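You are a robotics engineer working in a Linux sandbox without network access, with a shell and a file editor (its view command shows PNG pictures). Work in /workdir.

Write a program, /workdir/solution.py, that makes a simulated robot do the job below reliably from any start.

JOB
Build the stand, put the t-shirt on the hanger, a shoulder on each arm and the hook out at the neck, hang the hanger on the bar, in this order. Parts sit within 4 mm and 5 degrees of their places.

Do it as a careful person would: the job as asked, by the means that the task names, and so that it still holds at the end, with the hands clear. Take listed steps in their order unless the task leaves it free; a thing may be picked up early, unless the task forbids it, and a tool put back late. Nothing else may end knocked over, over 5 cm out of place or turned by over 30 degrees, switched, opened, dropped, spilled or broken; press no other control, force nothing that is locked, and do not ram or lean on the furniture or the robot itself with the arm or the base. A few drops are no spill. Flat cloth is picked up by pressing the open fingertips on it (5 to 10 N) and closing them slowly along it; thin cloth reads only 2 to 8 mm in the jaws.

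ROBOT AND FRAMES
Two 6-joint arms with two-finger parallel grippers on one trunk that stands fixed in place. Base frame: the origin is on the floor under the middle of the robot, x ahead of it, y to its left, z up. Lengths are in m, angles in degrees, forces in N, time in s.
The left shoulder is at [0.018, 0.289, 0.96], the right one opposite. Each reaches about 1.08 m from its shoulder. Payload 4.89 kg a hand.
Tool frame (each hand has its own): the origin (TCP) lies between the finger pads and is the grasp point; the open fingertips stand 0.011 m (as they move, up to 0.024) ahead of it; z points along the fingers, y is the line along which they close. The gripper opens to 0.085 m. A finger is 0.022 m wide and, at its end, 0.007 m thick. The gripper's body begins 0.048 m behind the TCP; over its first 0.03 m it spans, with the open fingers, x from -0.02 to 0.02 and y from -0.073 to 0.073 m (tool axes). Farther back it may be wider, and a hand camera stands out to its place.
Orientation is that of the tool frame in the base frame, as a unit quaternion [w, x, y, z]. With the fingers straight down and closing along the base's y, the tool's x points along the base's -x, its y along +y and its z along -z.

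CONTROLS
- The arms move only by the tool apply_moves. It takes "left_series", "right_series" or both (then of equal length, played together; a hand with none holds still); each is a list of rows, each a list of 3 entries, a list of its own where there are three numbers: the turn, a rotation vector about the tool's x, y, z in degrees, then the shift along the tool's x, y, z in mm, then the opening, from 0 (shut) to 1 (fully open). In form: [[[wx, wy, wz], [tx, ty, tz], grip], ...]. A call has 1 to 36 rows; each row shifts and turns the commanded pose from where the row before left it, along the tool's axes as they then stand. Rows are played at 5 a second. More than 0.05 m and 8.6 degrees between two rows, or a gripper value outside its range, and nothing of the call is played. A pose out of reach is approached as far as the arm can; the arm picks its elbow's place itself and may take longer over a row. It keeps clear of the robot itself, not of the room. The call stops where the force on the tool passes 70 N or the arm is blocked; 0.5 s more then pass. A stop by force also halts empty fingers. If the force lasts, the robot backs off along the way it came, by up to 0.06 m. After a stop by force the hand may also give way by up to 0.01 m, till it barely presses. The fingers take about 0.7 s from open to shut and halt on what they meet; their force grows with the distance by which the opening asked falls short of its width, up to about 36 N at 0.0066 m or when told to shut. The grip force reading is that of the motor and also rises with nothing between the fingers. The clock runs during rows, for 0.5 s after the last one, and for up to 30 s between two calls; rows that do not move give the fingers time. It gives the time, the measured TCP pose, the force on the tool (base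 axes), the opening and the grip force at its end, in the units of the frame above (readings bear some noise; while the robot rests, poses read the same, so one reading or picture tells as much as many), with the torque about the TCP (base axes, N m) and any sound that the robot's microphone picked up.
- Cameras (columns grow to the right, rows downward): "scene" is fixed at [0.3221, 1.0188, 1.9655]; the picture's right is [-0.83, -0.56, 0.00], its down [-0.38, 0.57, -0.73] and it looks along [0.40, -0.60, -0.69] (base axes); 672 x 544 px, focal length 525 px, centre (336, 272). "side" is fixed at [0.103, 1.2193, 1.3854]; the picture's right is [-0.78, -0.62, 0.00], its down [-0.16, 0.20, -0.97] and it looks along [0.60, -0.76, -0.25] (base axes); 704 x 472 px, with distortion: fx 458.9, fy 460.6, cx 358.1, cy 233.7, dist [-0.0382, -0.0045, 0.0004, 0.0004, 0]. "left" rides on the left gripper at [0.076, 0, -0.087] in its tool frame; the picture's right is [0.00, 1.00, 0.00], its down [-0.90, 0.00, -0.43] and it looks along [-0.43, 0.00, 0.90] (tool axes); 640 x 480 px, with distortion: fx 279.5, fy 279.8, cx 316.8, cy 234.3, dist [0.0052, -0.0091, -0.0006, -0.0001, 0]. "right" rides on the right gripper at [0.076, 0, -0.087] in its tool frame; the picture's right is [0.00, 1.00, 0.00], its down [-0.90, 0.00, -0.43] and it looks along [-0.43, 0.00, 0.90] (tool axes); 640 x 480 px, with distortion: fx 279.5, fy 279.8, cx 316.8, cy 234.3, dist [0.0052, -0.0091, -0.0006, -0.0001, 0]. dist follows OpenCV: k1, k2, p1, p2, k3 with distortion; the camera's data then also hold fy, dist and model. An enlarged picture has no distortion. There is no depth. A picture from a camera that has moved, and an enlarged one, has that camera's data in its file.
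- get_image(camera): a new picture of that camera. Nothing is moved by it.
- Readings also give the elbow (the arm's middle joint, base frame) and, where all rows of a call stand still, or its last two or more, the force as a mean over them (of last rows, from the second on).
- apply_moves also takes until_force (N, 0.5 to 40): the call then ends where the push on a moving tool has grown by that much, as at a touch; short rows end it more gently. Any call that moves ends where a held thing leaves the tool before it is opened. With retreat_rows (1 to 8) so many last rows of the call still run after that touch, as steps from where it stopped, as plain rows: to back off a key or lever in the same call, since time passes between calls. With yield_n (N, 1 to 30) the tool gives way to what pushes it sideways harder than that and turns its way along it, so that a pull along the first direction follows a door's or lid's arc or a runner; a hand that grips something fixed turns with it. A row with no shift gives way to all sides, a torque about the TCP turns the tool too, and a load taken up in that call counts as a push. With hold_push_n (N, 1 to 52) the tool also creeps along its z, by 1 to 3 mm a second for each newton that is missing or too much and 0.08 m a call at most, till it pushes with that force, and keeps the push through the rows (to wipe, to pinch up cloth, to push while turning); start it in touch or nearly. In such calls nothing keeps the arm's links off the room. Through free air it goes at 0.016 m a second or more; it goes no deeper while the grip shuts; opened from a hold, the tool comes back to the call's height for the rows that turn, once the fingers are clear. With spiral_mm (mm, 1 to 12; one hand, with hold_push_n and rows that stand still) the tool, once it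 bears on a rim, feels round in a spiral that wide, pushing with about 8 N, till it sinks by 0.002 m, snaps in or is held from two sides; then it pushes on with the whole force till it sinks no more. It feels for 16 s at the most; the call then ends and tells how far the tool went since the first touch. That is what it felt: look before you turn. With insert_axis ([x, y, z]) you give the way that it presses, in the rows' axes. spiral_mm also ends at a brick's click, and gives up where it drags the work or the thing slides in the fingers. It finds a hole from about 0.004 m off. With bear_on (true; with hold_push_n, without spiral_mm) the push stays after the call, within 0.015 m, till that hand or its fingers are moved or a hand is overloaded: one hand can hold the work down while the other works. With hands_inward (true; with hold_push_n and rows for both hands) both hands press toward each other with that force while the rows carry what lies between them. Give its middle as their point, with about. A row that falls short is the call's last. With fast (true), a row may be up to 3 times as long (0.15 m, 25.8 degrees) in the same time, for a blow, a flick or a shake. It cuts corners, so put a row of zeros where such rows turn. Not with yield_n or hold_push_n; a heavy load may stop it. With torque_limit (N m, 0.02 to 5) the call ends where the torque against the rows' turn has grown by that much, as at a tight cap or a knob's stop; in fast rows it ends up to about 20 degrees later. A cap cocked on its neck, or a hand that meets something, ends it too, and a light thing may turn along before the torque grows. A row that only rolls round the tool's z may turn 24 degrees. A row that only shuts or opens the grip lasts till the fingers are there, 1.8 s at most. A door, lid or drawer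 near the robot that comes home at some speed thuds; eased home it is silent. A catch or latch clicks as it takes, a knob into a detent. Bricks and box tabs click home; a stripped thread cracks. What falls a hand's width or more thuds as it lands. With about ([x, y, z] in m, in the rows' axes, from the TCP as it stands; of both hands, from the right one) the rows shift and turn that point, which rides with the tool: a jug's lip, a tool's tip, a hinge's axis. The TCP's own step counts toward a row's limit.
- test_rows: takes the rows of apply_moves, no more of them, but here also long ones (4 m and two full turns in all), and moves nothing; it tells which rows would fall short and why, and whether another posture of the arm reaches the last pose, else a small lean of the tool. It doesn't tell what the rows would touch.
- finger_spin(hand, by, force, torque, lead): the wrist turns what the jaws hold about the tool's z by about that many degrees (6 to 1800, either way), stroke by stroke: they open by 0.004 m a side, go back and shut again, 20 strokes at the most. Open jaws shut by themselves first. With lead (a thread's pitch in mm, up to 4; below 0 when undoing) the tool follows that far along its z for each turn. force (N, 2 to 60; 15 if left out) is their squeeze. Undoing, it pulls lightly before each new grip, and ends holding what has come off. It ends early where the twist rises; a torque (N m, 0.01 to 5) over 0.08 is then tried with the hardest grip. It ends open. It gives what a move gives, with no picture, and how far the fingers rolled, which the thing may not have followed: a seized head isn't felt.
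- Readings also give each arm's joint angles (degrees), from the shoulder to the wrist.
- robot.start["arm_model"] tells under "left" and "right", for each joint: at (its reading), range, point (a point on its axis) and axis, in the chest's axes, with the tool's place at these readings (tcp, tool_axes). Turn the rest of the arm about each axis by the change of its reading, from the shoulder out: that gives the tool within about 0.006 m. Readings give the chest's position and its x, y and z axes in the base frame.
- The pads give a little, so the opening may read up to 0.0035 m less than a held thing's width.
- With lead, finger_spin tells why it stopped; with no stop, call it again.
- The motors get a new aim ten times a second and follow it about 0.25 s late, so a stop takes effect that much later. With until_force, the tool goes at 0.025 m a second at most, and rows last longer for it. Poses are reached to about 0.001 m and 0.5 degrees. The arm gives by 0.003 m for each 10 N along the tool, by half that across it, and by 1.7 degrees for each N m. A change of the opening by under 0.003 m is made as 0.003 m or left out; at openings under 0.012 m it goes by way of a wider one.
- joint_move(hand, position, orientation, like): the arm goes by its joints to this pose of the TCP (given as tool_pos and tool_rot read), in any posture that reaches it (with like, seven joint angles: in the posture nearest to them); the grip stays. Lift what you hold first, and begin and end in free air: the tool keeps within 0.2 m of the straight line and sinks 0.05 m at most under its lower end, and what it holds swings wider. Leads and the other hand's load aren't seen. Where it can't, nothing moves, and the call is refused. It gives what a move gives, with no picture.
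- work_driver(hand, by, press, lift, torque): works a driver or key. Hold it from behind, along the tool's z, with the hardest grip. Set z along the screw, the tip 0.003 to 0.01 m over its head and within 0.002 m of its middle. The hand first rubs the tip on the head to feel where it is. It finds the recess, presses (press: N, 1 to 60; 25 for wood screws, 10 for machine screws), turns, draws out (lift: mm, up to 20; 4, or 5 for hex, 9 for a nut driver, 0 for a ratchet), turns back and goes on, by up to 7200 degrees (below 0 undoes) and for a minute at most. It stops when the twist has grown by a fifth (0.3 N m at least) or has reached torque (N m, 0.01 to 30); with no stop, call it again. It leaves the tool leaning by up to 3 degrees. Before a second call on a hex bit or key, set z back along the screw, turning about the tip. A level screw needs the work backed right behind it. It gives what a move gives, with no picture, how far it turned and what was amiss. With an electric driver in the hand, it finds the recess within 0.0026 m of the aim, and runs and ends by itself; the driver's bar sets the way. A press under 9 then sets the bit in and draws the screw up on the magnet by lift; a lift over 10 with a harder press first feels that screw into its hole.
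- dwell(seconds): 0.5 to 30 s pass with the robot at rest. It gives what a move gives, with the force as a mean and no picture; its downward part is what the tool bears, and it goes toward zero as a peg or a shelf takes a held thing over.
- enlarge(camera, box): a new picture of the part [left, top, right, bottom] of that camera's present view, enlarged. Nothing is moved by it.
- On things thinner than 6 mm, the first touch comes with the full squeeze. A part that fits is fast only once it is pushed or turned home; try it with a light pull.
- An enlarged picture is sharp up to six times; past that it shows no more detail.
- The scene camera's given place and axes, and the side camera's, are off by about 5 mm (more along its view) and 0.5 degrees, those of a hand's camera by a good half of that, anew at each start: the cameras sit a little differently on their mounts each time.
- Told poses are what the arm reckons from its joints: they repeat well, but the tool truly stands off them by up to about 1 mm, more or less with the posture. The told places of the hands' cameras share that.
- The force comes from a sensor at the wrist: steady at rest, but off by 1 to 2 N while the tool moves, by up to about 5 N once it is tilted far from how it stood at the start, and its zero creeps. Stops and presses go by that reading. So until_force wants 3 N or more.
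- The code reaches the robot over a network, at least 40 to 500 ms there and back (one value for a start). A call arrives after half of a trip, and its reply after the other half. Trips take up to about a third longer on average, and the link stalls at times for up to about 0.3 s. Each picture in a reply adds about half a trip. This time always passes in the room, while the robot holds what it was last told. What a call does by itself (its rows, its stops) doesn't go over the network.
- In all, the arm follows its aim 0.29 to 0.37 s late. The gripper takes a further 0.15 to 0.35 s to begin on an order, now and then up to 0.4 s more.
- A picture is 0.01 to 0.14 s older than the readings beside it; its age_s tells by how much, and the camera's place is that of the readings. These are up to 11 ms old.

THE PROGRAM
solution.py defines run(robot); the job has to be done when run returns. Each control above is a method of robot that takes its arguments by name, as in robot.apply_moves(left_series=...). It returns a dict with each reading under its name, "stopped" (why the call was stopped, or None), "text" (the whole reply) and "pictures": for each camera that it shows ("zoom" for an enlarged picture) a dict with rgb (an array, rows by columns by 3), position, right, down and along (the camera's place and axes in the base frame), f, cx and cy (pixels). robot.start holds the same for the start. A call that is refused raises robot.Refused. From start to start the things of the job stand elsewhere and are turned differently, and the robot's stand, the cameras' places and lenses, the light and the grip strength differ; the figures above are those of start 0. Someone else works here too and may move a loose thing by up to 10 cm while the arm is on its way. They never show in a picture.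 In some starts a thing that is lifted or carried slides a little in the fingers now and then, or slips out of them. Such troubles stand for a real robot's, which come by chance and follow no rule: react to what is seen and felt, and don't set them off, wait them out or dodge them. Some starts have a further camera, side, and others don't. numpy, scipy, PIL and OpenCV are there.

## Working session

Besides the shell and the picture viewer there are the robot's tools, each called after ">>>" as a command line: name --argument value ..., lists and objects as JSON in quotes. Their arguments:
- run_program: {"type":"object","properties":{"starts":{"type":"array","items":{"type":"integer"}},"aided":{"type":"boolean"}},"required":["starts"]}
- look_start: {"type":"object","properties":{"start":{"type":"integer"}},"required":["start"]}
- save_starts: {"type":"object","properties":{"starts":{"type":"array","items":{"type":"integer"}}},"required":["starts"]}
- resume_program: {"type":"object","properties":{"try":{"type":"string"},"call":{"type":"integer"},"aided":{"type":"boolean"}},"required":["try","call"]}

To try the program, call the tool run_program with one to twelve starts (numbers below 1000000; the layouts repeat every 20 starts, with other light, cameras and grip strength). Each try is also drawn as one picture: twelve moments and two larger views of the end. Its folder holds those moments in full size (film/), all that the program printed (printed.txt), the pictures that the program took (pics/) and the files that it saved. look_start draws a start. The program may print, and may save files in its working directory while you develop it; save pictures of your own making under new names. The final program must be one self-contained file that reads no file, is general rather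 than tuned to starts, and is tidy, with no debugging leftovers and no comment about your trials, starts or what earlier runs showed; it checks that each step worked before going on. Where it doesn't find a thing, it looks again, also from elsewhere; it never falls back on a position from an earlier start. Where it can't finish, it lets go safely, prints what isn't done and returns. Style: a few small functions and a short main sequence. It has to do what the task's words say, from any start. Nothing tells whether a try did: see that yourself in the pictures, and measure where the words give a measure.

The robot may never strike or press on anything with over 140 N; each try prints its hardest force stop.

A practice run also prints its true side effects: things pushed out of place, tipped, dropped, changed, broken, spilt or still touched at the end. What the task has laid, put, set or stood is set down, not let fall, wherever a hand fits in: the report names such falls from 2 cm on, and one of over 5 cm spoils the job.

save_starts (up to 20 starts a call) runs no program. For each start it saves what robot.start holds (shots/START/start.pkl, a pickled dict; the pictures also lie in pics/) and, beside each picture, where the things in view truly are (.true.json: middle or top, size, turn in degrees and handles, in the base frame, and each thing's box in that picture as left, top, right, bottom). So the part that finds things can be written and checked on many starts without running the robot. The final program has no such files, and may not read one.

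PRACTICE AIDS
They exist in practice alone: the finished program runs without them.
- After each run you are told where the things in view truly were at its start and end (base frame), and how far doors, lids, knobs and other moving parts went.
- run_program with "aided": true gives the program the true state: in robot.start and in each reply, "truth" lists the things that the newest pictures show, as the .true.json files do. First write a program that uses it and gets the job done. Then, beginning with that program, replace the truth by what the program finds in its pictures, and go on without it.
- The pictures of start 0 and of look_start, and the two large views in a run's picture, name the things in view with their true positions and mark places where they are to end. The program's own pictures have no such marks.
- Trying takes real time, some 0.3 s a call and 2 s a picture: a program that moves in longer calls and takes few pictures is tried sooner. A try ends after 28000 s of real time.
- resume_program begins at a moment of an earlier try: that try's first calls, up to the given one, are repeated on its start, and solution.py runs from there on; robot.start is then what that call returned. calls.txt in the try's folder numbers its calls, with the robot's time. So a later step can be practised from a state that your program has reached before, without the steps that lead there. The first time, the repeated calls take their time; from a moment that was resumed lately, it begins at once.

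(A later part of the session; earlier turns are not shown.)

```bash
cd /workdir; cat src/a_core.py src/d_plan.py
```

```text
from contextlib import contextmanager, suppress
from itertools import chain as iter_chain, product

import numpy as np
import cv2
from scipy import ndimage
from scipy.spatial.distance import cdist
from scipy.spatial.transform import Rotation

HANDS = ('left', 'right')
OTHER = {'left': 'right', 'right': 'left'}
SIDE = {'left': 1, 'right': -1}
X, Y, Z = np.eye(3)
SPAN = 0.085


class Failed(Exception):
    """A step did not work."""


def unit(v):
    return np.asarray(v, float) / np.linalg.norm(v)


def turn(axis, degrees):
    return Rotation.from_rotvec(unit(axis) * np.radians(degrees)).as_matrix()


def frame(p, R=np.eye(3)):
    T = np.eye(4)
    T[:3, :3], T[:3, 3] = R, p
    return T


def aim(p, along, camera_side):
    """Tool pose at p with the fingers along `along` and the camera toward `camera_side`."""
    z = unit(along)
    y = unit(np.cross(z, camera_side))
    return frame(p, np.column_stack([np.cross(y, z), y, z]))


def tool(p, yaw=0.0, lean=0.0, roll=0.0):
    """Tool pose: fingers down, leaned by `lean` toward the heading `yaw`, rolled about themselves."""
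    return frame(p, turn(Z, yaw) @ turn(Y, 180 - lean) @ turn(Z, roll))


def shifted(T, d):
    return frame(T[:3, 3] + d, T[:3, :3])


def heading(degrees):
    return np.array([np.cos(np.radians(degrees)), np.sin(np.radians(degrees)), 0.0])


def yaw_of(v):
    return float(np.degrees(np.arctan2(v[1], v[0])))


def wrap(degrees, period=360):
    return (degrees + period / 2) % period - period / 2


def angle_between(A, B):
    return float(np.degrees(Rotation.from_matrix(A[:3, :3].T @ B[:3, :3]).magnitude()))


def blend(A, B, s):
    w = Rotation.from_matrix(A[:3, :3].T @ B[:3, :3]).as_rotvec()
    return frame(A[:3, 3] + s * (B[:3, 3] - A[:3, 3]), A[:3, :3] @ Rotation.from_rotvec(w * s).as_matrix())


def steps_between(A, B, step, swing):
    return max(1, int(np.ceil(max(np.linalg.norm(B[:3, 3] - A[:3, 3]) / step, angle_between(A, B) / swing))))


def choose(options, rate, trouble):
    """The first option that rates well, else the best one that is possible at all."""
    best, top = None, 0
    for option in options:
        score = rate(option)
        if score >= 0.7:
            return option
        if score > top:
            best, top = option, score
    if not top:
        raise Failed(trouble)
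    return best


def retry(rig, step, times):
    for attempt in range(times - 1):
        try:
            return step(rig, attempt)
        except Failed as trouble:
            print(f'{trouble}; trying again')
    return step(rig, times - 1)


def rows_of(start, poses, grip):
    rows = []
    for k, T in enumerate(poses):
        D = np.linalg.inv(start) @ T
        rows.append([np.degrees(Rotation.from_matrix(D[:3, :3]).as_rotvec()).tolist(), (D[:3, 3] * 1000).tolist(),
                     float(grip[k] if np.ndim(grip) else grip)])
        start = T
    return rows


class Rig:
    """The robot, its last readings and what it knows of the things round it."""

    def __init__(self, robot):
        self.robot = robot
        self.now = dict(robot.start)
        self.fixed = {}
        self.loose = []
        self.held = dict.fromkeys(HANDS)
        self.sockets = {}
        self.sleeve = self.hanger_rest = None
        self.random = np.random.default_rng(0)
        self.mounts = {h: np.zeros(3) for h in HANDS}
        self.grip = dict.fromkeys(HANDS, 1.0)

    def call(self, name, **args):
        try:
            reply = getattr(self.robot, name)(**args)
        except self.robot.Refused as refusal:
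            raise Failed(f'the robot refused {name}: {refusal}') from None
        self.now.update(reply)
        return reply

    def pose(self, hand):
        w, x, y, z = self.now[hand + '_tool_rot']
        return frame(self.now[hand + '_tool_pos'], Rotation.from_quat([x, y, z, w]).as_matrix())

    def gap(self, hand):
        return self.now[hand + '_finger_gap']

    def force(self, hand):
        return np.array(self.now[hand + '_force'])

    def torque(self, hand):
        return np.array(self.now[hand + '_torque'])

    def joints(self, hand):
        return np.delete(np.array(self.now[hand + '_joint angles']), 2)

    def play(self, paths, grips=None, **options):
        """Plays equally long lists of poses; returns why it was stopped, or None."""
        self.grip.update(grips or {})
        rows = {h: rows_of(self.pose(h), path, self.grip[h]) for h, path in paths.items()}
        for h in paths:
            self.grip[h] = rows[h][-1][2]
        count = len(next(iter(rows.values())))
        for k in range(0, count, 36):
            reply = self.call('apply_moves', **{h + '_series': r[k:k + 36] for h, r in rows.items()}, **options)
            if reply['stopped']:
                return reply['stopped']
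        return None

    def move(self, step=0.04, swing=8.0, rest=0, grips=None, options=None, **goals):
        """Straight moves through one pose or a list of poses for each hand named."""
        goals = {h: (g if isinstance(g, list) else [g]) for h, g in goals.items()}
        at = {h: self.pose(h) for h in goals}
        paths = {h: [] for h in goals}
        for k in range(len(next(iter(goals.values())))):
            n = max(steps_between(at[h], goals[h][k], step, swing) for h in goals)
            for h in goals:
                paths[h] += [blend(at[h], goals[h][k], (i + 1) / n) for i in range(n)]
                at[h] = goals[h][k]
        for h in goals:
            paths[h] += [at[h]] * rest
        return self.play(paths, grips, **(options or {}))

    def go(self, hand, goal, **args):
        return self.move(**{hand: goal}, **args)

    def jaws(self, hand, opening, rows=3):
        self.play({hand: [self.pose(hand)] * rows}, {hand: opening})
        return self.gap(hand)

    def picture(self, camera, box=None):
        """A picture, with the camera's place corrected and a mask of what the robot doesn't hide."""
        if box is None:
            pic = self.call('get_image', camera=camera)['pictures'][camera]
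        else:
            pic = self.call('enlarge', camera=camera, box=[int(v) for v in box])['pictures']['zoom']
        pic = {key: np.array(value) if isinstance(value, list) else value for key, value in pic.items()}
        balls = [arm_balls(h, self.joints(h), self.gap(h), NOTHING) for h in HANDS if h != camera]
        if camera in HANDS:
            pic['position'] = pic['position'] + self.pose(camera)[:3, :3] @ self.mounts[camera]
            balls.append(carried(self.pose(camera), np.vstack([HAND_BALLS[[2, 5, 6, 7]], finger_balls(self.gap(camera))])))
        return dict(pic, clear=clear_of(pic, np.vstack(balls)))


# ---------------------------------------------------------------- keeping clear

TABLE = 0.72
ARM_BALLS = ((0, 1, 7, 0.06), (1, 2, 2, 0.065), (2, 3, 8, 0.045), (3, 4, 3, 0.078), (4, 5, 3, 0.055))
HAND_BALLS = np.array([[0, 0, -0.19, 0.045], [0, 0, -0.145, 0.045], [0, 0, -0.105, 0.04], [0.081, 0, -0.098, 0.033],
                       [0.05, 0, -0.125, 0.03], [0, 0, -0.068, 0.022], [0, 0.036, -0.07, 0.024], [0, -0.036, -0.07, 0.024],
                       [0, 0.058, -0.068, 0.016], [0, -0.058, -0.068, 0.016], [-0.034, 0, -0.098, 0.027]])
TRUNK = np.array([[0, y, z, 0.17] for y in (-0.2, 0, 0.2) for z in (0.75, 0.9)])
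NOTHING = np.zeros((0, 4))


def chain(a, b, radius, count=None):
    """Balls (x, y, z, radius) along a line."""
    count = count or int(np.linalg.norm(np.subtract(b, a)) / 0.015) + 2
    return np.column_stack([np.linspace(a, b, count), np.full(count, radius)])


def carried(T, balls):
    return np.column_stack([balls[:, :3] @ T[:3, :3].T + T[:3, 3], balls[:, 3]])


def finger_balls(gap):
    return np.array([[0, s * (gap / 2 + y), z, r] for s in (1, -1)
                     for y, z, r in ((0.003, 0.008, 0.011), (0.005, -0.012, 0.012), (0.015, -0.038, 0.016))])


def arm_balls(hand, q, gap, load):
    T, p = links(hand, q)
    own = carried(T, np.vstack([HAND_BALLS, finger_balls(gap), load]))
    return np.vstack([chain(p[a], p[b], r, n) for a, b, n, r in ARM_BALLS] + [own])


def distances(balls, others):
    """For each ball, the free distance to the nearest of the others."""
    if not len(others):
        return np.ones(len(balls))
    return (cdist(balls[:, :3], others[:, :3]) - others[:, 3]).min(1) - balls[:, 3]


def load_of(rig, hand):
    return rig.held[hand].balls() if rig.held[hand] else NOTHING


def outward(hand, point):
    """The heading from a shoulder to a point."""
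    return yaw_of(point - SHOULDER * [1, SIDE[hand], 1])


class Room:
    """What one arm has to keep clear of: the table, the things on it and the other arm."""

    def __init__(self, rig, hand, gap=None, load=None, beside=None, without=()):
        other = OTHER[hand]
        self.hand = hand
        self.gap = rig.gap(hand) if gap is None else gap
        self.load = load_of(rig, hand) if load is None else load
        self.things = np.vstack([NOTHING] + [balls for name, balls in rig.fixed.items() if name not in without]
                                + [part.balls() for part in rig.loose if part not in without])
        self.arm = arm_balls(other, rig.joints(other), rig.gap(other), load_of(rig, other)) if beside is None else beside

    def clearances(self, q):
        balls = arm_balls(self.hand, q, self.gap, self.load)
        return np.array([balls[:, 2] - balls[:, 3] - TABLE, distances(balls, self.things), distances(balls, self.arm),
                         np.r_[np.ones(12), distances(balls[12:], TRUNK)]])

    def ease(self, *poses):
        """1 where all poses are reached with room to spare, below 0 where one is not reached or collides."""
        worst = 1.0
        for T in poses:
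            q = joints_for(self.hand, T)
            worst = min(worst, slack(q) / 15)
            if worst < 0:
                break
            worst = min(worst, (self.clearances(q).min(1) / [0.003, 0.005, 0.008, 0.03]).min())
        return worst


def route(room, start, goal):
    """Joint angles along a free way between two postures."""
    need = np.minimum(np.array([[0.11], [0.035], [0.05], [0.04]]), np.minimum(room.clearances(start), room.clearances(goal)))
    need -= np.clip(need / 4, 0.002, 0.01)
    least = min(slack(start), slack(goal), 1) - 1

    def between(a, b):
        return np.linspace(a, b, int(np.abs(b - a).max() / 1.5) + 2)[1:]

    def free(a, b):
        way = between(a, b)
        return all(slack(q) > least and (room.clearances(q) > need).all() for q in np.vstack([way[::-6], way]))

    random = np.random.default_rng(0)
    low, high = LIMITS[:, 0] + 5, LIMITS[:, 1] - 5
    low[2], low[4], high[4] = 15, 25, 155
    trees = [[start]], [[goal]]
    for attempt in range(1500):
        mine, theirs = trees[attempt % 2], trees[1 - attempt % 2]
        branch = mine[random.integers(len(mine)) if attempt > 200 else 0]
        if attempt:
            via = branch[-1] + random.uniform(0, 0.7) * (theirs[0][0] - branch[-1])
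            via = np.clip(via + random.normal(size=6) * min(4 + attempt / 6, 25), low, high)
            if not free(branch[-1], via):
                continue
            branch = branch + [via]
            mine.append(branch)
        for meeting in sorted(theirs, key=lambda b: np.abs(b[-1] - branch[-1]).sum())[:2]:
            if free(branch[-1], meeting[-1]):
                corners = (branch + meeting[::-1])[::-1 if attempt % 2 else 1]
                return np.vstack([between(a, b) for a, b in zip(corners, corners[1:])])
    raise Failed(f'the {room.hand} arm has no free way')


def travel(rig, hand, goal, opening=None, rest=0):
    """Brings a hand to a pose by a way that keeps clear of everything known."""
    end = joints_for(hand, goal)
    room = Room(rig, hand, gap=None if opening is None else max(rig.gap(hand), opening * SPAN))
    if slack(end) < -8 or room.clearances(end)[:3].min() < -0.03:
        raise Failed(f'the {hand} hand cannot reach {goal[:3, 3].round(2)}')
    poses = [links(hand, q)[0] for q in route(room, joints_for(hand, rig.pose(hand)), end)]
    path = [rig.pose(hand)]
    for T, following in zip(poses, poses[1:]):
        if steps_between(path[-1], following, 0.049, 8.5) > 1:
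            path.append(T)
    stop = rig.go(hand, path[1:] + [goal], step=0.049, swing=8.5, rest=rest, grips=None if opening is None else {hand: opening})
    if stop or np.linalg.norm(rig.pose(hand)[:3, 3] - goal[:3, 3]) > 0.01:
        raise Failed(f'the {hand} hand did not get there: {stop}')


def park(rig, hand):
    home = tool([0.5, 0.5 * SIDE[hand], 1.12], 0, 20)
    if hand == 'left' and rig.held[hand] and rig.held[hand].kind == 'bar':
        home = tool([0.62, 0.45, 1.3], -5, 90, 90)
    if np.linalg.norm(rig.pose(hand)[:3, 3] - home[:3, 3]) > 0.02:
        travel(rig, hand, home)
```

```bash
cd /workdir; cat src/b_kin.py src/e_parts.py src/f_see.py
```

```text
# ---------------------------------------------------------------- the arms

SHOULDER = np.array([0.06, 0.42, 0.96])
UPPER, FORE, OFFSET, WRIST, HAND_LENGTH = 0.425, 0.392, 0.134, 0.1, 0.242
TOOL_AT_ZERO = np.array([[-1.0, 0, 0], [0, 0, -1], [0, -1, 0]])
LIMITS = np.array([[-170, 170], [-95, 112], [2, 164], [-66, 273], [-170, 170], [-175, 175]], float)
MIRROR = np.diag([1.0, -1, 1, 1])


def rot(k, degrees):
    c, s = np.cos(np.radians(degrees)), np.sin(np.radians(degrees))
    i, j = (k + 1) % 3, (k + 2) % 3
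    R = np.eye(3)
    R[i, i], R[i, j], R[j, i], R[j, j] = c, -s, s, c
    return R


def links(hand, q):
    """Tool pose and the corner points of the arm for six joint angles."""
    R1 = rot(2, -q[0])
    R2 = R1 @ rot(1, q[1])
    R3 = R2 @ rot(1, q[2])
    R4 = R3 @ rot(1, -q[3])
    R = R4 @ rot(0, q[4]) @ rot(1, q[5]) @ TOOL_AT_ZERO
    out = R1[:, 1]
    elbow = SHOULDER + UPPER * R2[:, 2]
    fore = elbow + FORE * R3[:, 2]
    knee = fore - OFFSET * out
    wrist = knee + WRIST * R4[:, 0]
    T = frame(wrist + HAND_LENGTH * R[:, 2], R)
    points = np.array([SHOULDER - 0.138 * out, elbow - 0.138 * out, elbow - 0.007 * out, fore - 0.007 * out, knee, wrist])
    return (T, points) if hand == 'left' else (MIRROR @ T @ MIRROR, points * [1, -1, 1])


def joints_for(hand, T, flip=1):
    """Joint angles that reach T with the elbow up, or None; `flip` picks the wrist's side."""
    T = T if hand == 'left' else MIRROR @ T @ MIRROR
    w = T[:3, 3] - HAND_LENGTH * T[:3, 2] - SHOULDER
    radius = np.hypot(w[0], w[1])
    if radius < OFFSET + 0.01:
        return None
    swing = np.degrees(np.arctan2(w[1], w[0]) + np.arcsin(OFFSET / radius))
    R1 = rot(2, -swing)
    w, R = R1 @ w, R1 @ T[:3, :3] @ TOOL_AT_ZERO.T
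    q5 = flip * np.degrees(np.arccos(np.clip(R[1, 1], -1, 1)))
    pitch = np.arctan2(flip * R[0, 1], flip * R[2, 1])
    q6 = np.degrees(np.arctan2(flip * R[1, 0], -flip * R[1, 2]))
    x, z = w[0] - WRIST * np.cos(pitch), w[2] + WRIST * np.sin(pitch)
    c = (x * x + z * z - UPPER ** 2 - FORE ** 2) / (2 * UPPER * FORE)
    if abs(c) > 1:
        return None
    q3 = np.arccos(c)
    q2 = np.arctan2(x, z) - np.arctan2(FORE * np.sin(q3), UPPER + FORE * np.cos(q3))
    q4 = wrap(np.degrees(q2 + q3 - pitch) - 103.5) + 103.5
    return np.array([-swing, np.degrees(q2), np.degrees(q3), q4, q5, q6])


def slack(q):
    """How far, in degrees, a posture is from the joints' ends, the stretched elbow and lined-up axes."""
    if q is None:
        return -100.0
    ahead = np.sin(np.radians([q[1], q[1] + q[2], 90 + q[1] + q[2] - q[3]])) @ [UPPER, FORE, WRIST]
    return float(min(*(q - LIMITS[:, 0]), *(LIMITS[:, 1] - q), q[2] - 12, abs(q[4]) - 15, 165 - abs(q[4]), 400 * (ahead - 0.08)))


# ---------------------------------------------------------------- the parts

def rod(a, b, radius):
    """A cylinder; plain numbers stand for heights on the part's own axis."""
    return (a * Z if np.isscalar(a) else np.array(a, float)), (b * Z if np.isscalar(b) else np.array(b, float)), radius


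def lying(radius, tilt=90):
    return frame([0, 0, radius], turn(Y, tilt))


# The hanger's wire as (x, z) from the middle of its stem; the hook opens toward x.
HANGER_ARM = [(0, -0.011), (0.048, -0.037), (0.17, -0.087), (0.18, -0.094), (0.183, -0.104), (0.179, -0.115), (0.168, -0.1215)]
HANGER_HOOK = [(0, -0.011), (0, 0.01), (-0.022, 0.042), (-0.0235, 0.054), (-0.018, 0.067), (-0.007, 0.074), (0.005, 0.074),
               (0.016, 0.068), (0.022, 0.056), (0.022, 0.046)]
HANGER_LINES = [[(x, -0.1215) for x in (-0.168, -0.056, 0.056, 0.168)], HANGER_ARM, [(-x, z) for x, z in HANGER_ARM], HANGER_HOOK]

# A part's own frame has its origin in the face that goes on first and z up, as it sits in the stand.
SOLIDS = {
    'tube': [rod(0, 0.335, 0.008)],
    'joiner': [rod(0, 0.076, 0.0125)],
    'hook': [rod(0, 0.014, 0.0135), rod([0.013, 0, 0.004], [0.047, 0, 0.004], 0.0038),
             rod([0.047, 0, 0.004], [0.06, 0, 0.02], 0.0038)],
    'head': [rod(0, 0.043, 0.0125), rod(0.043, 0.072, 0.004)],
    'bar': [rod([-0.186, 0, 0.008], [0.186, 0, 0.008], 0.008), rod([-0.2, 0, 0], [-0.2, 0, 0.016], 0.0135),
            rod([0.2, 0, 0], [0.2, 0, 0.016], 0.0135)],
    'knob': [rod(0, 0.015, 0.0104), rod(0.015, 0.024, 0.0119), rod(0.024, 0.028, 0.0095), rod(0.028, 0.0312, 0.0052)],
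    'hanger': [rod([a[0], 0, a[1]], [b[0], 0, b[1]], 0.0025) for line in HANGER_LINES for a, b in zip(line, line[1:])],
}
# The edges by which a held part's first end is seen.
ENDS = {
    'tube': [rod(0.045, 0, 0.008)],
    'joiner': [rod(0.035, 0, 0.0125)],
    'hook': [rod(0.014, 0, 0.0135), rod(0, 0.014, 0.0135)],
    'head': [rod(0.042, 0, 0.0125), rod(0.0001, 0, 0.0085)],
    'bar': [rod(0.016, 0, 0.0135), rod(0, 0.016, 0.0135)],
    'knob': [rod(0.008, 0, 0.0104), rod(0.0001, 0, 0.004)],
}
RESTS = {
    'tube': [lying(0.008)],
    'bar': [np.eye(4), frame(0.027 * Z, turn(X, 45)), frame(0.027 * Z, turn(X, -45))],
    'joiner': [np.eye(4), lying(0.0125)],
    'hook': [frame([0, 0, 0], turn(Y, 2)), frame([0, 0, 0.0135], turn(X, 90)), frame([0, 0, 0.0135], turn(X, -90)),
             frame([0, 0, 0.018], turn(Y, -8) @ turn(X, 180))],
    'head': [np.eye(4), lying(0.0125)],
    'knob': [lying(0.0104, 85), np.eye(4)],
}
KINDS = {'black': ['joiner'], 'white': ['head'], 'pink': ['hook', 'knob'], 'purple': ['hook', 'knob']}


def placed(T, points):
    return np.asarray(points) @ T[:3, :3].T + T[:3, 3]


def spokes(axis, count):
    u = unit(np.cross(axis, X if abs(unit(axis)[0]) < 0.9 else Y))
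    angles = np.linspace(0, 2 * np.pi, count, endpoint=False)[:, None]
    return np.cos(angles) * u + np.sin(angles) * np.cross(unit(axis), u)


def middle_of(kind, T):
    a, b, _ = SOLIDS[kind][0]
    return placed(T, (a + b) / 2)


class Part:
    """A part with its pose: in the base frame where it lies, in the tool frame while it is held."""

    def __init__(self, kind, pose, score=1.0):
        self.kind, self.pose, self.score = kind, pose, score
        self.middle = middle_of(kind, pose)

    def balls(self):
        return carried(self.pose, np.vstack([chain(a, b, r) for a, b, r in SOLIDS[self.kind]]))


# ---------------------------------------------------------------- reading pictures

WOOD = np.array([1.0, 0.637, 0.44], np.float32)
JOINER_TOP = [rod(0.075, 0.076, 0.0125)]  # seen from above, a joiner's wall mirrors the table


def balanced(pic):
    """The picture with the light's colour and strength taken out, judged by the table's wood."""
    rgb = cv2.GaussianBlur(pic['rgb'].astype(np.float32), (0, 0), 0.7)
    some = rgb[::4, ::4].reshape(-1, 3)
    some = some[(some[:, 0] > 1.35 * some[:, 1]) & (some[:, 1] > 1.25 * some[:, 2]) & (some[:, 0] > 40)]
    return rgb * WOOD / (np.median(some, 0) if len(some) > 200 else 130 * WOOD)


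def colours(rgb):
    r, g, b = np.moveaxis(rgb, -1, 0)
    grey, purple = (g > 0.86 * r) & (b > 0.86 * g), (g < 0.86 * r) & (b > 0.96 * g)
    cloth = purple & (g < 0.68 * r) & (r < 0.95)
    black = (r < 0.42) & ~cloth | (r < 0.6) & grey
    return {'table': (b < 0.96 * g) & (g < 0.86 * r) & ~black, 'black': black, 'grey': grey & (g > 0.4),
            'white': grey & (g > 0.72), 'pink': purple & ~cloth & (r > 0.7), 'cloth': cloth, 'purple': purple,
            'rack': (g > 0.76 * r) & (g < 0.86 * r) & (b < 0.77 * g) & (r > 0.8)}


def sample(image, pixels):
    flat = pixels.reshape(-1, 2).astype(np.float32)
    flat = np.resize(flat, (-(-len(flat) // 1000), 1000, 2))
    values = cv2.remap(image, flat[..., 0], flat[..., 1], cv2.INTER_LINEAR)
    return values.reshape((-1,) + image.shape[2:])[:pixels.size // 2].reshape(pixels.shape[:-1] + image.shape[2:])


class TopView:
    """Pictures redrawn as a map of a level plane: for each colour, the share of them that show it."""

    def __init__(self, pics, centre, half, pixel):
        self.pixel, self.eye = pixel, pics[0]['position']
        self.corner = np.array(centre) - [half[0], half[1], 0]
        self.grid = self.point(np.stack(np.meshgrid(np.arange(2 * half[1] / pixel), np.arange(2 * half[0] / pixel)), -1))
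        self.seen, sums = 0, {}
        for pic in pics:
            pixels = project(pic, self.grid)
            clear = sample(pic['clear'], pixels) > 0.99
            self.seen = self.seen + clear
            for name, mask in colours(sample(balanced(pic), pixels)).items():
                sums[name] = sums.get(name, 0) + (mask & clear)
        self.share = {name: (s / np.maximum(self.seen, 1)).astype(np.float32) for name, s in sums.items()}

    def point(self, pixels):
        return self.corner + self.pixel * (np.asarray(pixels)[..., 1:] * X + np.asarray(pixels)[..., :1] * Y)

    def pixels(self, points):
        """Where the first picture's camera sees points on the map."""
        rays_ = points - self.eye
        hits = self.eye + rays_ * (self.corner[2] - self.eye[2]) / rays_[..., 2:]
        return (hits - self.corner)[..., 1::-1] / self.pixel

    def figure(self, colour, strokes, yaws):
        """For each place, the best match of a flat figure of strokes (from, to, width) and its yaw."""
        reach = int(max(np.linalg.norm(end) for s in strokes for end in s[:2]) / self.pixel + 0.04 / self.pixel)
        best, best_yaw = np.zeros((2,) + self.seen.shape)
        for yaw in yaws:
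            inner, gap, outer = np.zeros((3, 2 * reach + 1, 2 * reach + 1), np.float32)
            for a, b, width in strokes:
                ends = np.round((np.array([a, b]) @ turn(Z, yaw)[1::-1, :2].T / self.pixel + reach) * 16).astype(int).tolist()
                for canvas, more in ((inner, 0), (gap, 0.012), (outer, 0.028)):
                    cv2.line(canvas, *ends, 1, max(1, round((width + more) / self.pixel)), shift=4)
            kernel = inner / inner.sum() - (outer - gap) / (outer - gap).sum()
            score = cv2.filter2D(self.share[colour], -1, kernel, borderType=cv2.BORDER_CONSTANT)
            best_yaw[score > best] = yaw
            best = np.maximum(best, score)
        return best, best_yaw

    def peak(self, scores, yaws):
        _, top, _, at = cv2.minMaxLoc(scores)
        return top, frame(self.point(at), turn(Z, yaws[at[::-1]]))

    def without(self, colour, balls):
        """A colour's map with the places of the balls wiped out."""
        share = self.share[colour].copy()
        for ball in balls:
            cv2.circle(share, np.round((ball[:2] - self.corner[:2])[::-1] / self.pixel).astype(int).tolist(), round(ball[3] / self.pixel), 0, -1)
        return share

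    def strip(self, colour, T, length, width):
        """A colour's share on a millimetre grid along the x axis of T."""
        grid = np.stack(np.meshgrid(np.arange(-width / 2, width / 2 + 5e-4, 0.001), np.arange(-length / 2, length / 2 + 5e-4, 0.001), 0), -1)
        return sample(self.share[colour], (placed(T, grid[:, :, 0, [1, 0, 2]]) - self.corner)[..., 1::-1] / self.pixel)


def rod_along(view, T, scale):
    """(misfit in mm, kind, pose of its middle) of the tube or bar that best matches what lies along the x axis of T."""
    grey, black, table = (view.strip(colour, T, 0.6, 0.028) for colour in ('grey', 'black', 'table'))
    eye = black.sum(1) > 16
    steel = (ndimage.uniform_filter1d(grey.sum(1), 7) > 5) & ~eye
    along, matches = np.arange(-300, 301), []
    for kind, half, beyond in (('tube', 167, ~steel & (table.sum(1) > 14)), ('bar', 187, eye)):
        body, ends = abs(along) * scale < half, abs(abs(along) * scale - half - 13) < 12
        misfit = np.convolve(~steel * 1, body, 'same') + np.convolve(~beyond * 1, ends, 'same')
        least = misfit[200:401].min()
        matches.append((least, kind, np.flatnonzero(misfit[200:401] <= least + 3).mean() - 100))
    misfit, kind, middle = min(matches)
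    weights = steel & (abs(along - middle) < 160) & (grey.sum(1) < 23)
    slope, side = np.polyfit(along - middle, grey @ np.arange(-14, 15) / (grey.sum(1) + 1e-3), 1, w=weights + 1e-3)
    return misfit, kind, T @ frame([middle / 1000, side / 1000, 0], turn(Z, np.degrees(slope)))


def rods(view):
    """The tubes and the bar that a map at the rack's height shows."""
    scores, yaws = view.figure('grey', [((-0.16, 0), (0.16, 0), 0.008)], range(-90, 90, 2))
    found = []
    while (peak := view.peak(scores, yaws))[0] > 0.72:
        T = peak[1]
        local = np.abs((view.grid - T[:3, 3]) @ T[:3, :3])
        scores[(local[..., 0] < 0.3) & (local[..., 1] < 0.025)] = 0
        on_rack = view.strip('rack', T, 0.3, 0.05).mean() >= 0.01
        scale = 1 if on_rack else (view.eye[2] - TABLE - 0.008) / (view.eye[2] - T[2, 3])
        misfit, kind, T = rod_along(view, T, scale)
        T[:3, 3] = view.eye + scale * (T[:3, 3] - view.eye)
        if misfit < 40:
            found.append(Part(kind, T @ (frame(-0.1675 * X, turn(Y, 90)) if kind == 'tube' else frame(-0.008 * Z)), 1 - misfit / 100))
    return found


def matched(view, blob, corner, solids, T):
    """Shifts a part until its outline has the blob's centre; returns their overlap and the pose."""
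    rings = [np.vstack([end + r * spokes(b - a, 14) for end in (a, b)]) for a, b, r in solids]
    middle = (solids[0][0] + solids[0][1]) / 2
    centre = np.array(ndimage.center_of_mass(blob))[::-1]
    T = shifted(T, (view.point(centre + corner) - view.point(view.pixels(placed(T, middle)))) * [1, 1, 0])
    for _ in range(3):
        drawn = np.zeros(blob.shape, np.uint8)
        for ring in rings:
            cv2.fillConvexPoly(drawn, cv2.convexHull(np.round((view.pixels(placed(T, ring)) - corner) * 16).astype(np.int32)), 1, shift=4)
        m = cv2.moments(drawn)
        if not m['m00']:
            return 0.0, T
        off = (centre - [m['m10'] / m['m00'], m['m01'] / m['m00']]) * view.pixel
        T = shifted(T, np.r_[off[::-1], 0] * (view.eye[2] - placed(T, middle)[2]) / (view.eye[2] - view.corner[2]))
    return (blob & (drawn > 0)).sum() / (blob | (drawn > 0)).sum(), T


def distinct(parts, apart):
    kept = []
    for part in sorted(parts, key=lambda p: -p.score):
        if all(np.linalg.norm(part.middle - other.middle) > apart for other in kept):
            kept.append(part)
    return kept


def small_parts(view):
    """The small parts that a one-picture map shows."""
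    found = []
    for colour, kinds in KINDS.items():
        grain = np.ones((max(2, round(0.002 / view.pixel)) | 1,) * 2, np.uint8)
        mask = cv2.morphologyEx(view.share[colour], cv2.MORPH_CLOSE, grain) > 0
        labels, _ = ndimage.label(mask)
        for k, box in enumerate(ndimage.find_objects(labels), 1):
            box = tuple(slice(max(s.start - int(0.015 / view.pixel), 0), s.stop + int(0.015 / view.pixel)) for s in box)
            blob = ndimage.binary_fill_holes(labels[box] == k)
            rim = ndimage.binary_dilation(blob, iterations=int(0.005 / view.pixel)) & ~blob
            if not 3e-4 < blob.sum() * view.pixel ** 2 < 4e-3 or view.seen[box][rim].mean() < 0.95 or view.share['table'][box][rim].mean() < 0.4:
                continue
            if colour == 'purple' and view.share['pink'][box][blob].mean() < 0.3:
                continue

            def attempt(kind, rest, yaw):
                T = frame(view.point([box[1].start, box[0].start]) * [1, 1, 0] + TABLE * Z, turn(Z, yaw)) @ rest
                shapes = [SOLIDS[kind]] + ([JOINER_TOP] if kind == 'joiner' and rest[2, 2] > 0.9 else [])
                return *max((matched(view, blob, [box[1].start, box[0].start], shape, T) for shape in shapes), key=lambda m: m[0]), kind, rest, yaw

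            tries = [attempt(kind, rest, yaw) for kind in kinds for rest in RESTS[kind]
                     for yaw in range(0, 360, 20 if kind == 'hook' or rest[2, 2] < 0.9 else 360)]
            tries = sorted(tries, key=lambda t: -t[0])[:4]
            for step in (7, 3, 1):
                tries = [max([t] + [attempt(*t[2:4], t[4] + s) for s in (-step, step)], key=lambda t: t[0]) for t in tries]
            overlap, T, kind = max(tries, key=lambda t: t[0] + 0.03 * (t[3] is RESTS[t[2]][0]))[:3]
            if overlap > 0.62:
                found.append(Part(kind, T, overlap))
    return distinct(found, 0.02)


def outline(eye, T, rims):
    """Points on the edges that cylinders' sides and second ends show to a camera, and the edges' directions there."""
    points, directions = [], []
    for a, b, r in rims:
        a, b = placed(T, [a, b])
        axis, length = unit(b - a), np.linalg.norm(b - a)
        out = spokes(axis, 36)
        shown = ((out @ (eye - b) > 0) & (length > 0.001) | (axis @ (eye - b) > 0)) & (r > 0.003)
        line = np.linspace(a, b, min(int(length / 0.002), 10))
        side = r * unit(np.cross(axis, eye - a))
        points += [b + r * out[shown], line + side, line - side]
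        directions += [np.cross(axis, out[shown]), np.tile(axis, (2 * len(line), 1))]
    return np.vstack(points), np.vstack(directions)


def edge_scores(pic, pixels, along, blur):
    """For rows of outline points, the share that lie on an edge of their own direction."""
    image = cv2.GaussianBlur(np.sqrt(pic['rgb'].astype(np.float32) + 4), (0, 0), blur)
    du, dv = (sample(cv2.Sobel(image, -1, *d) * blur / 8, pixels) for d in ((1, 0), (0, 1)))
    across, askew = (np.linalg.norm(du * a[:, None] + dv * b[:, None], axis=-1) for a, b in ((along[:, 1], -along[:, 0]), along.T))
    edge = np.maximum(across - 1.5 * askew, 0)
    return (edge / (edge + 0.08)).mean(-1)


def lattice(counts, steps):
    return np.stack(np.meshgrid(*(np.arange(-n, n + 1) * s for n, s in zip(counts, steps)), indexing='ij'), -1)


def edge_fit(pic, T, solids, shifts, turns=(), trust=0.01):
    """Moves a model within +-shifts and +-turns (rotation vectors) till it lies on the picture's edges.

    Returns the share of its outline that found an edge, and the pose."""
    ranges = np.array([np.r_[s, 0, 0, 0] for s in shifts] + [np.r_[0, 0, 0, np.radians(t)] for t in turns])
    points, directions = outline(pic['position'], T, solids)
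    along = project(pic, points + 0.001 * directions) - project(pic, points)
    along /= np.linalg.norm(along, axis=1, keepdims=True)

    def seen(tries):
        motions = tries.reshape(-1, len(ranges)) @ ranges
        return project(pic, (points - T[:3, 3]) @ Rotation.from_rotvec(-motions[:, 3:]).as_matrix() + T[:3, 3] + motions[:, None, :3])

    def rate(tries):
        away = (tries[..., :len(shifts)] ** 2).sum(-1)
        return edge_scores(pic, seen(tries), along, max(0.6 * step, 1.5)).reshape(away.shape) - trust * away / (away + 0.1)

    moves = seen(np.eye(len(ranges)) / 10) - project(pic, points)
    spans = 10 * np.abs(moves[..., 0] * along[:, 1] - moves[..., 1] * along[:, 0]).max(1)
    spans = np.clip(spans, 0.1, 600)
    step = next(s for s in np.arange(3, 999, 0.5) if np.prod(2 * (spans // s) + 1) < 9000)
    tries = lattice(spans // step, step / spans)
    scores = rate(tries)
    peaks = scores == ndimage.maximum_filter(scores, 3)
    best = tries[peaks][np.argsort(-scores[peaks])[:8]]
    while step > 0.4:
        step *= 0.7
        tries = best[:, None] + lattice([1] * len(spans), np.minimum(step / spans, 0.5)).reshape(-1, len(spans))
        scores = rate(tries)
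        best = tries[np.arange(len(best)), scores.argmax(1)]
    motion = best[scores.max(1).argmax()] @ ranges
    return scores.max(), frame(T[:3, 3] + motion[:3], Rotation.from_rotvec(motion[3:]).as_matrix() @ T[:3, :3])
```

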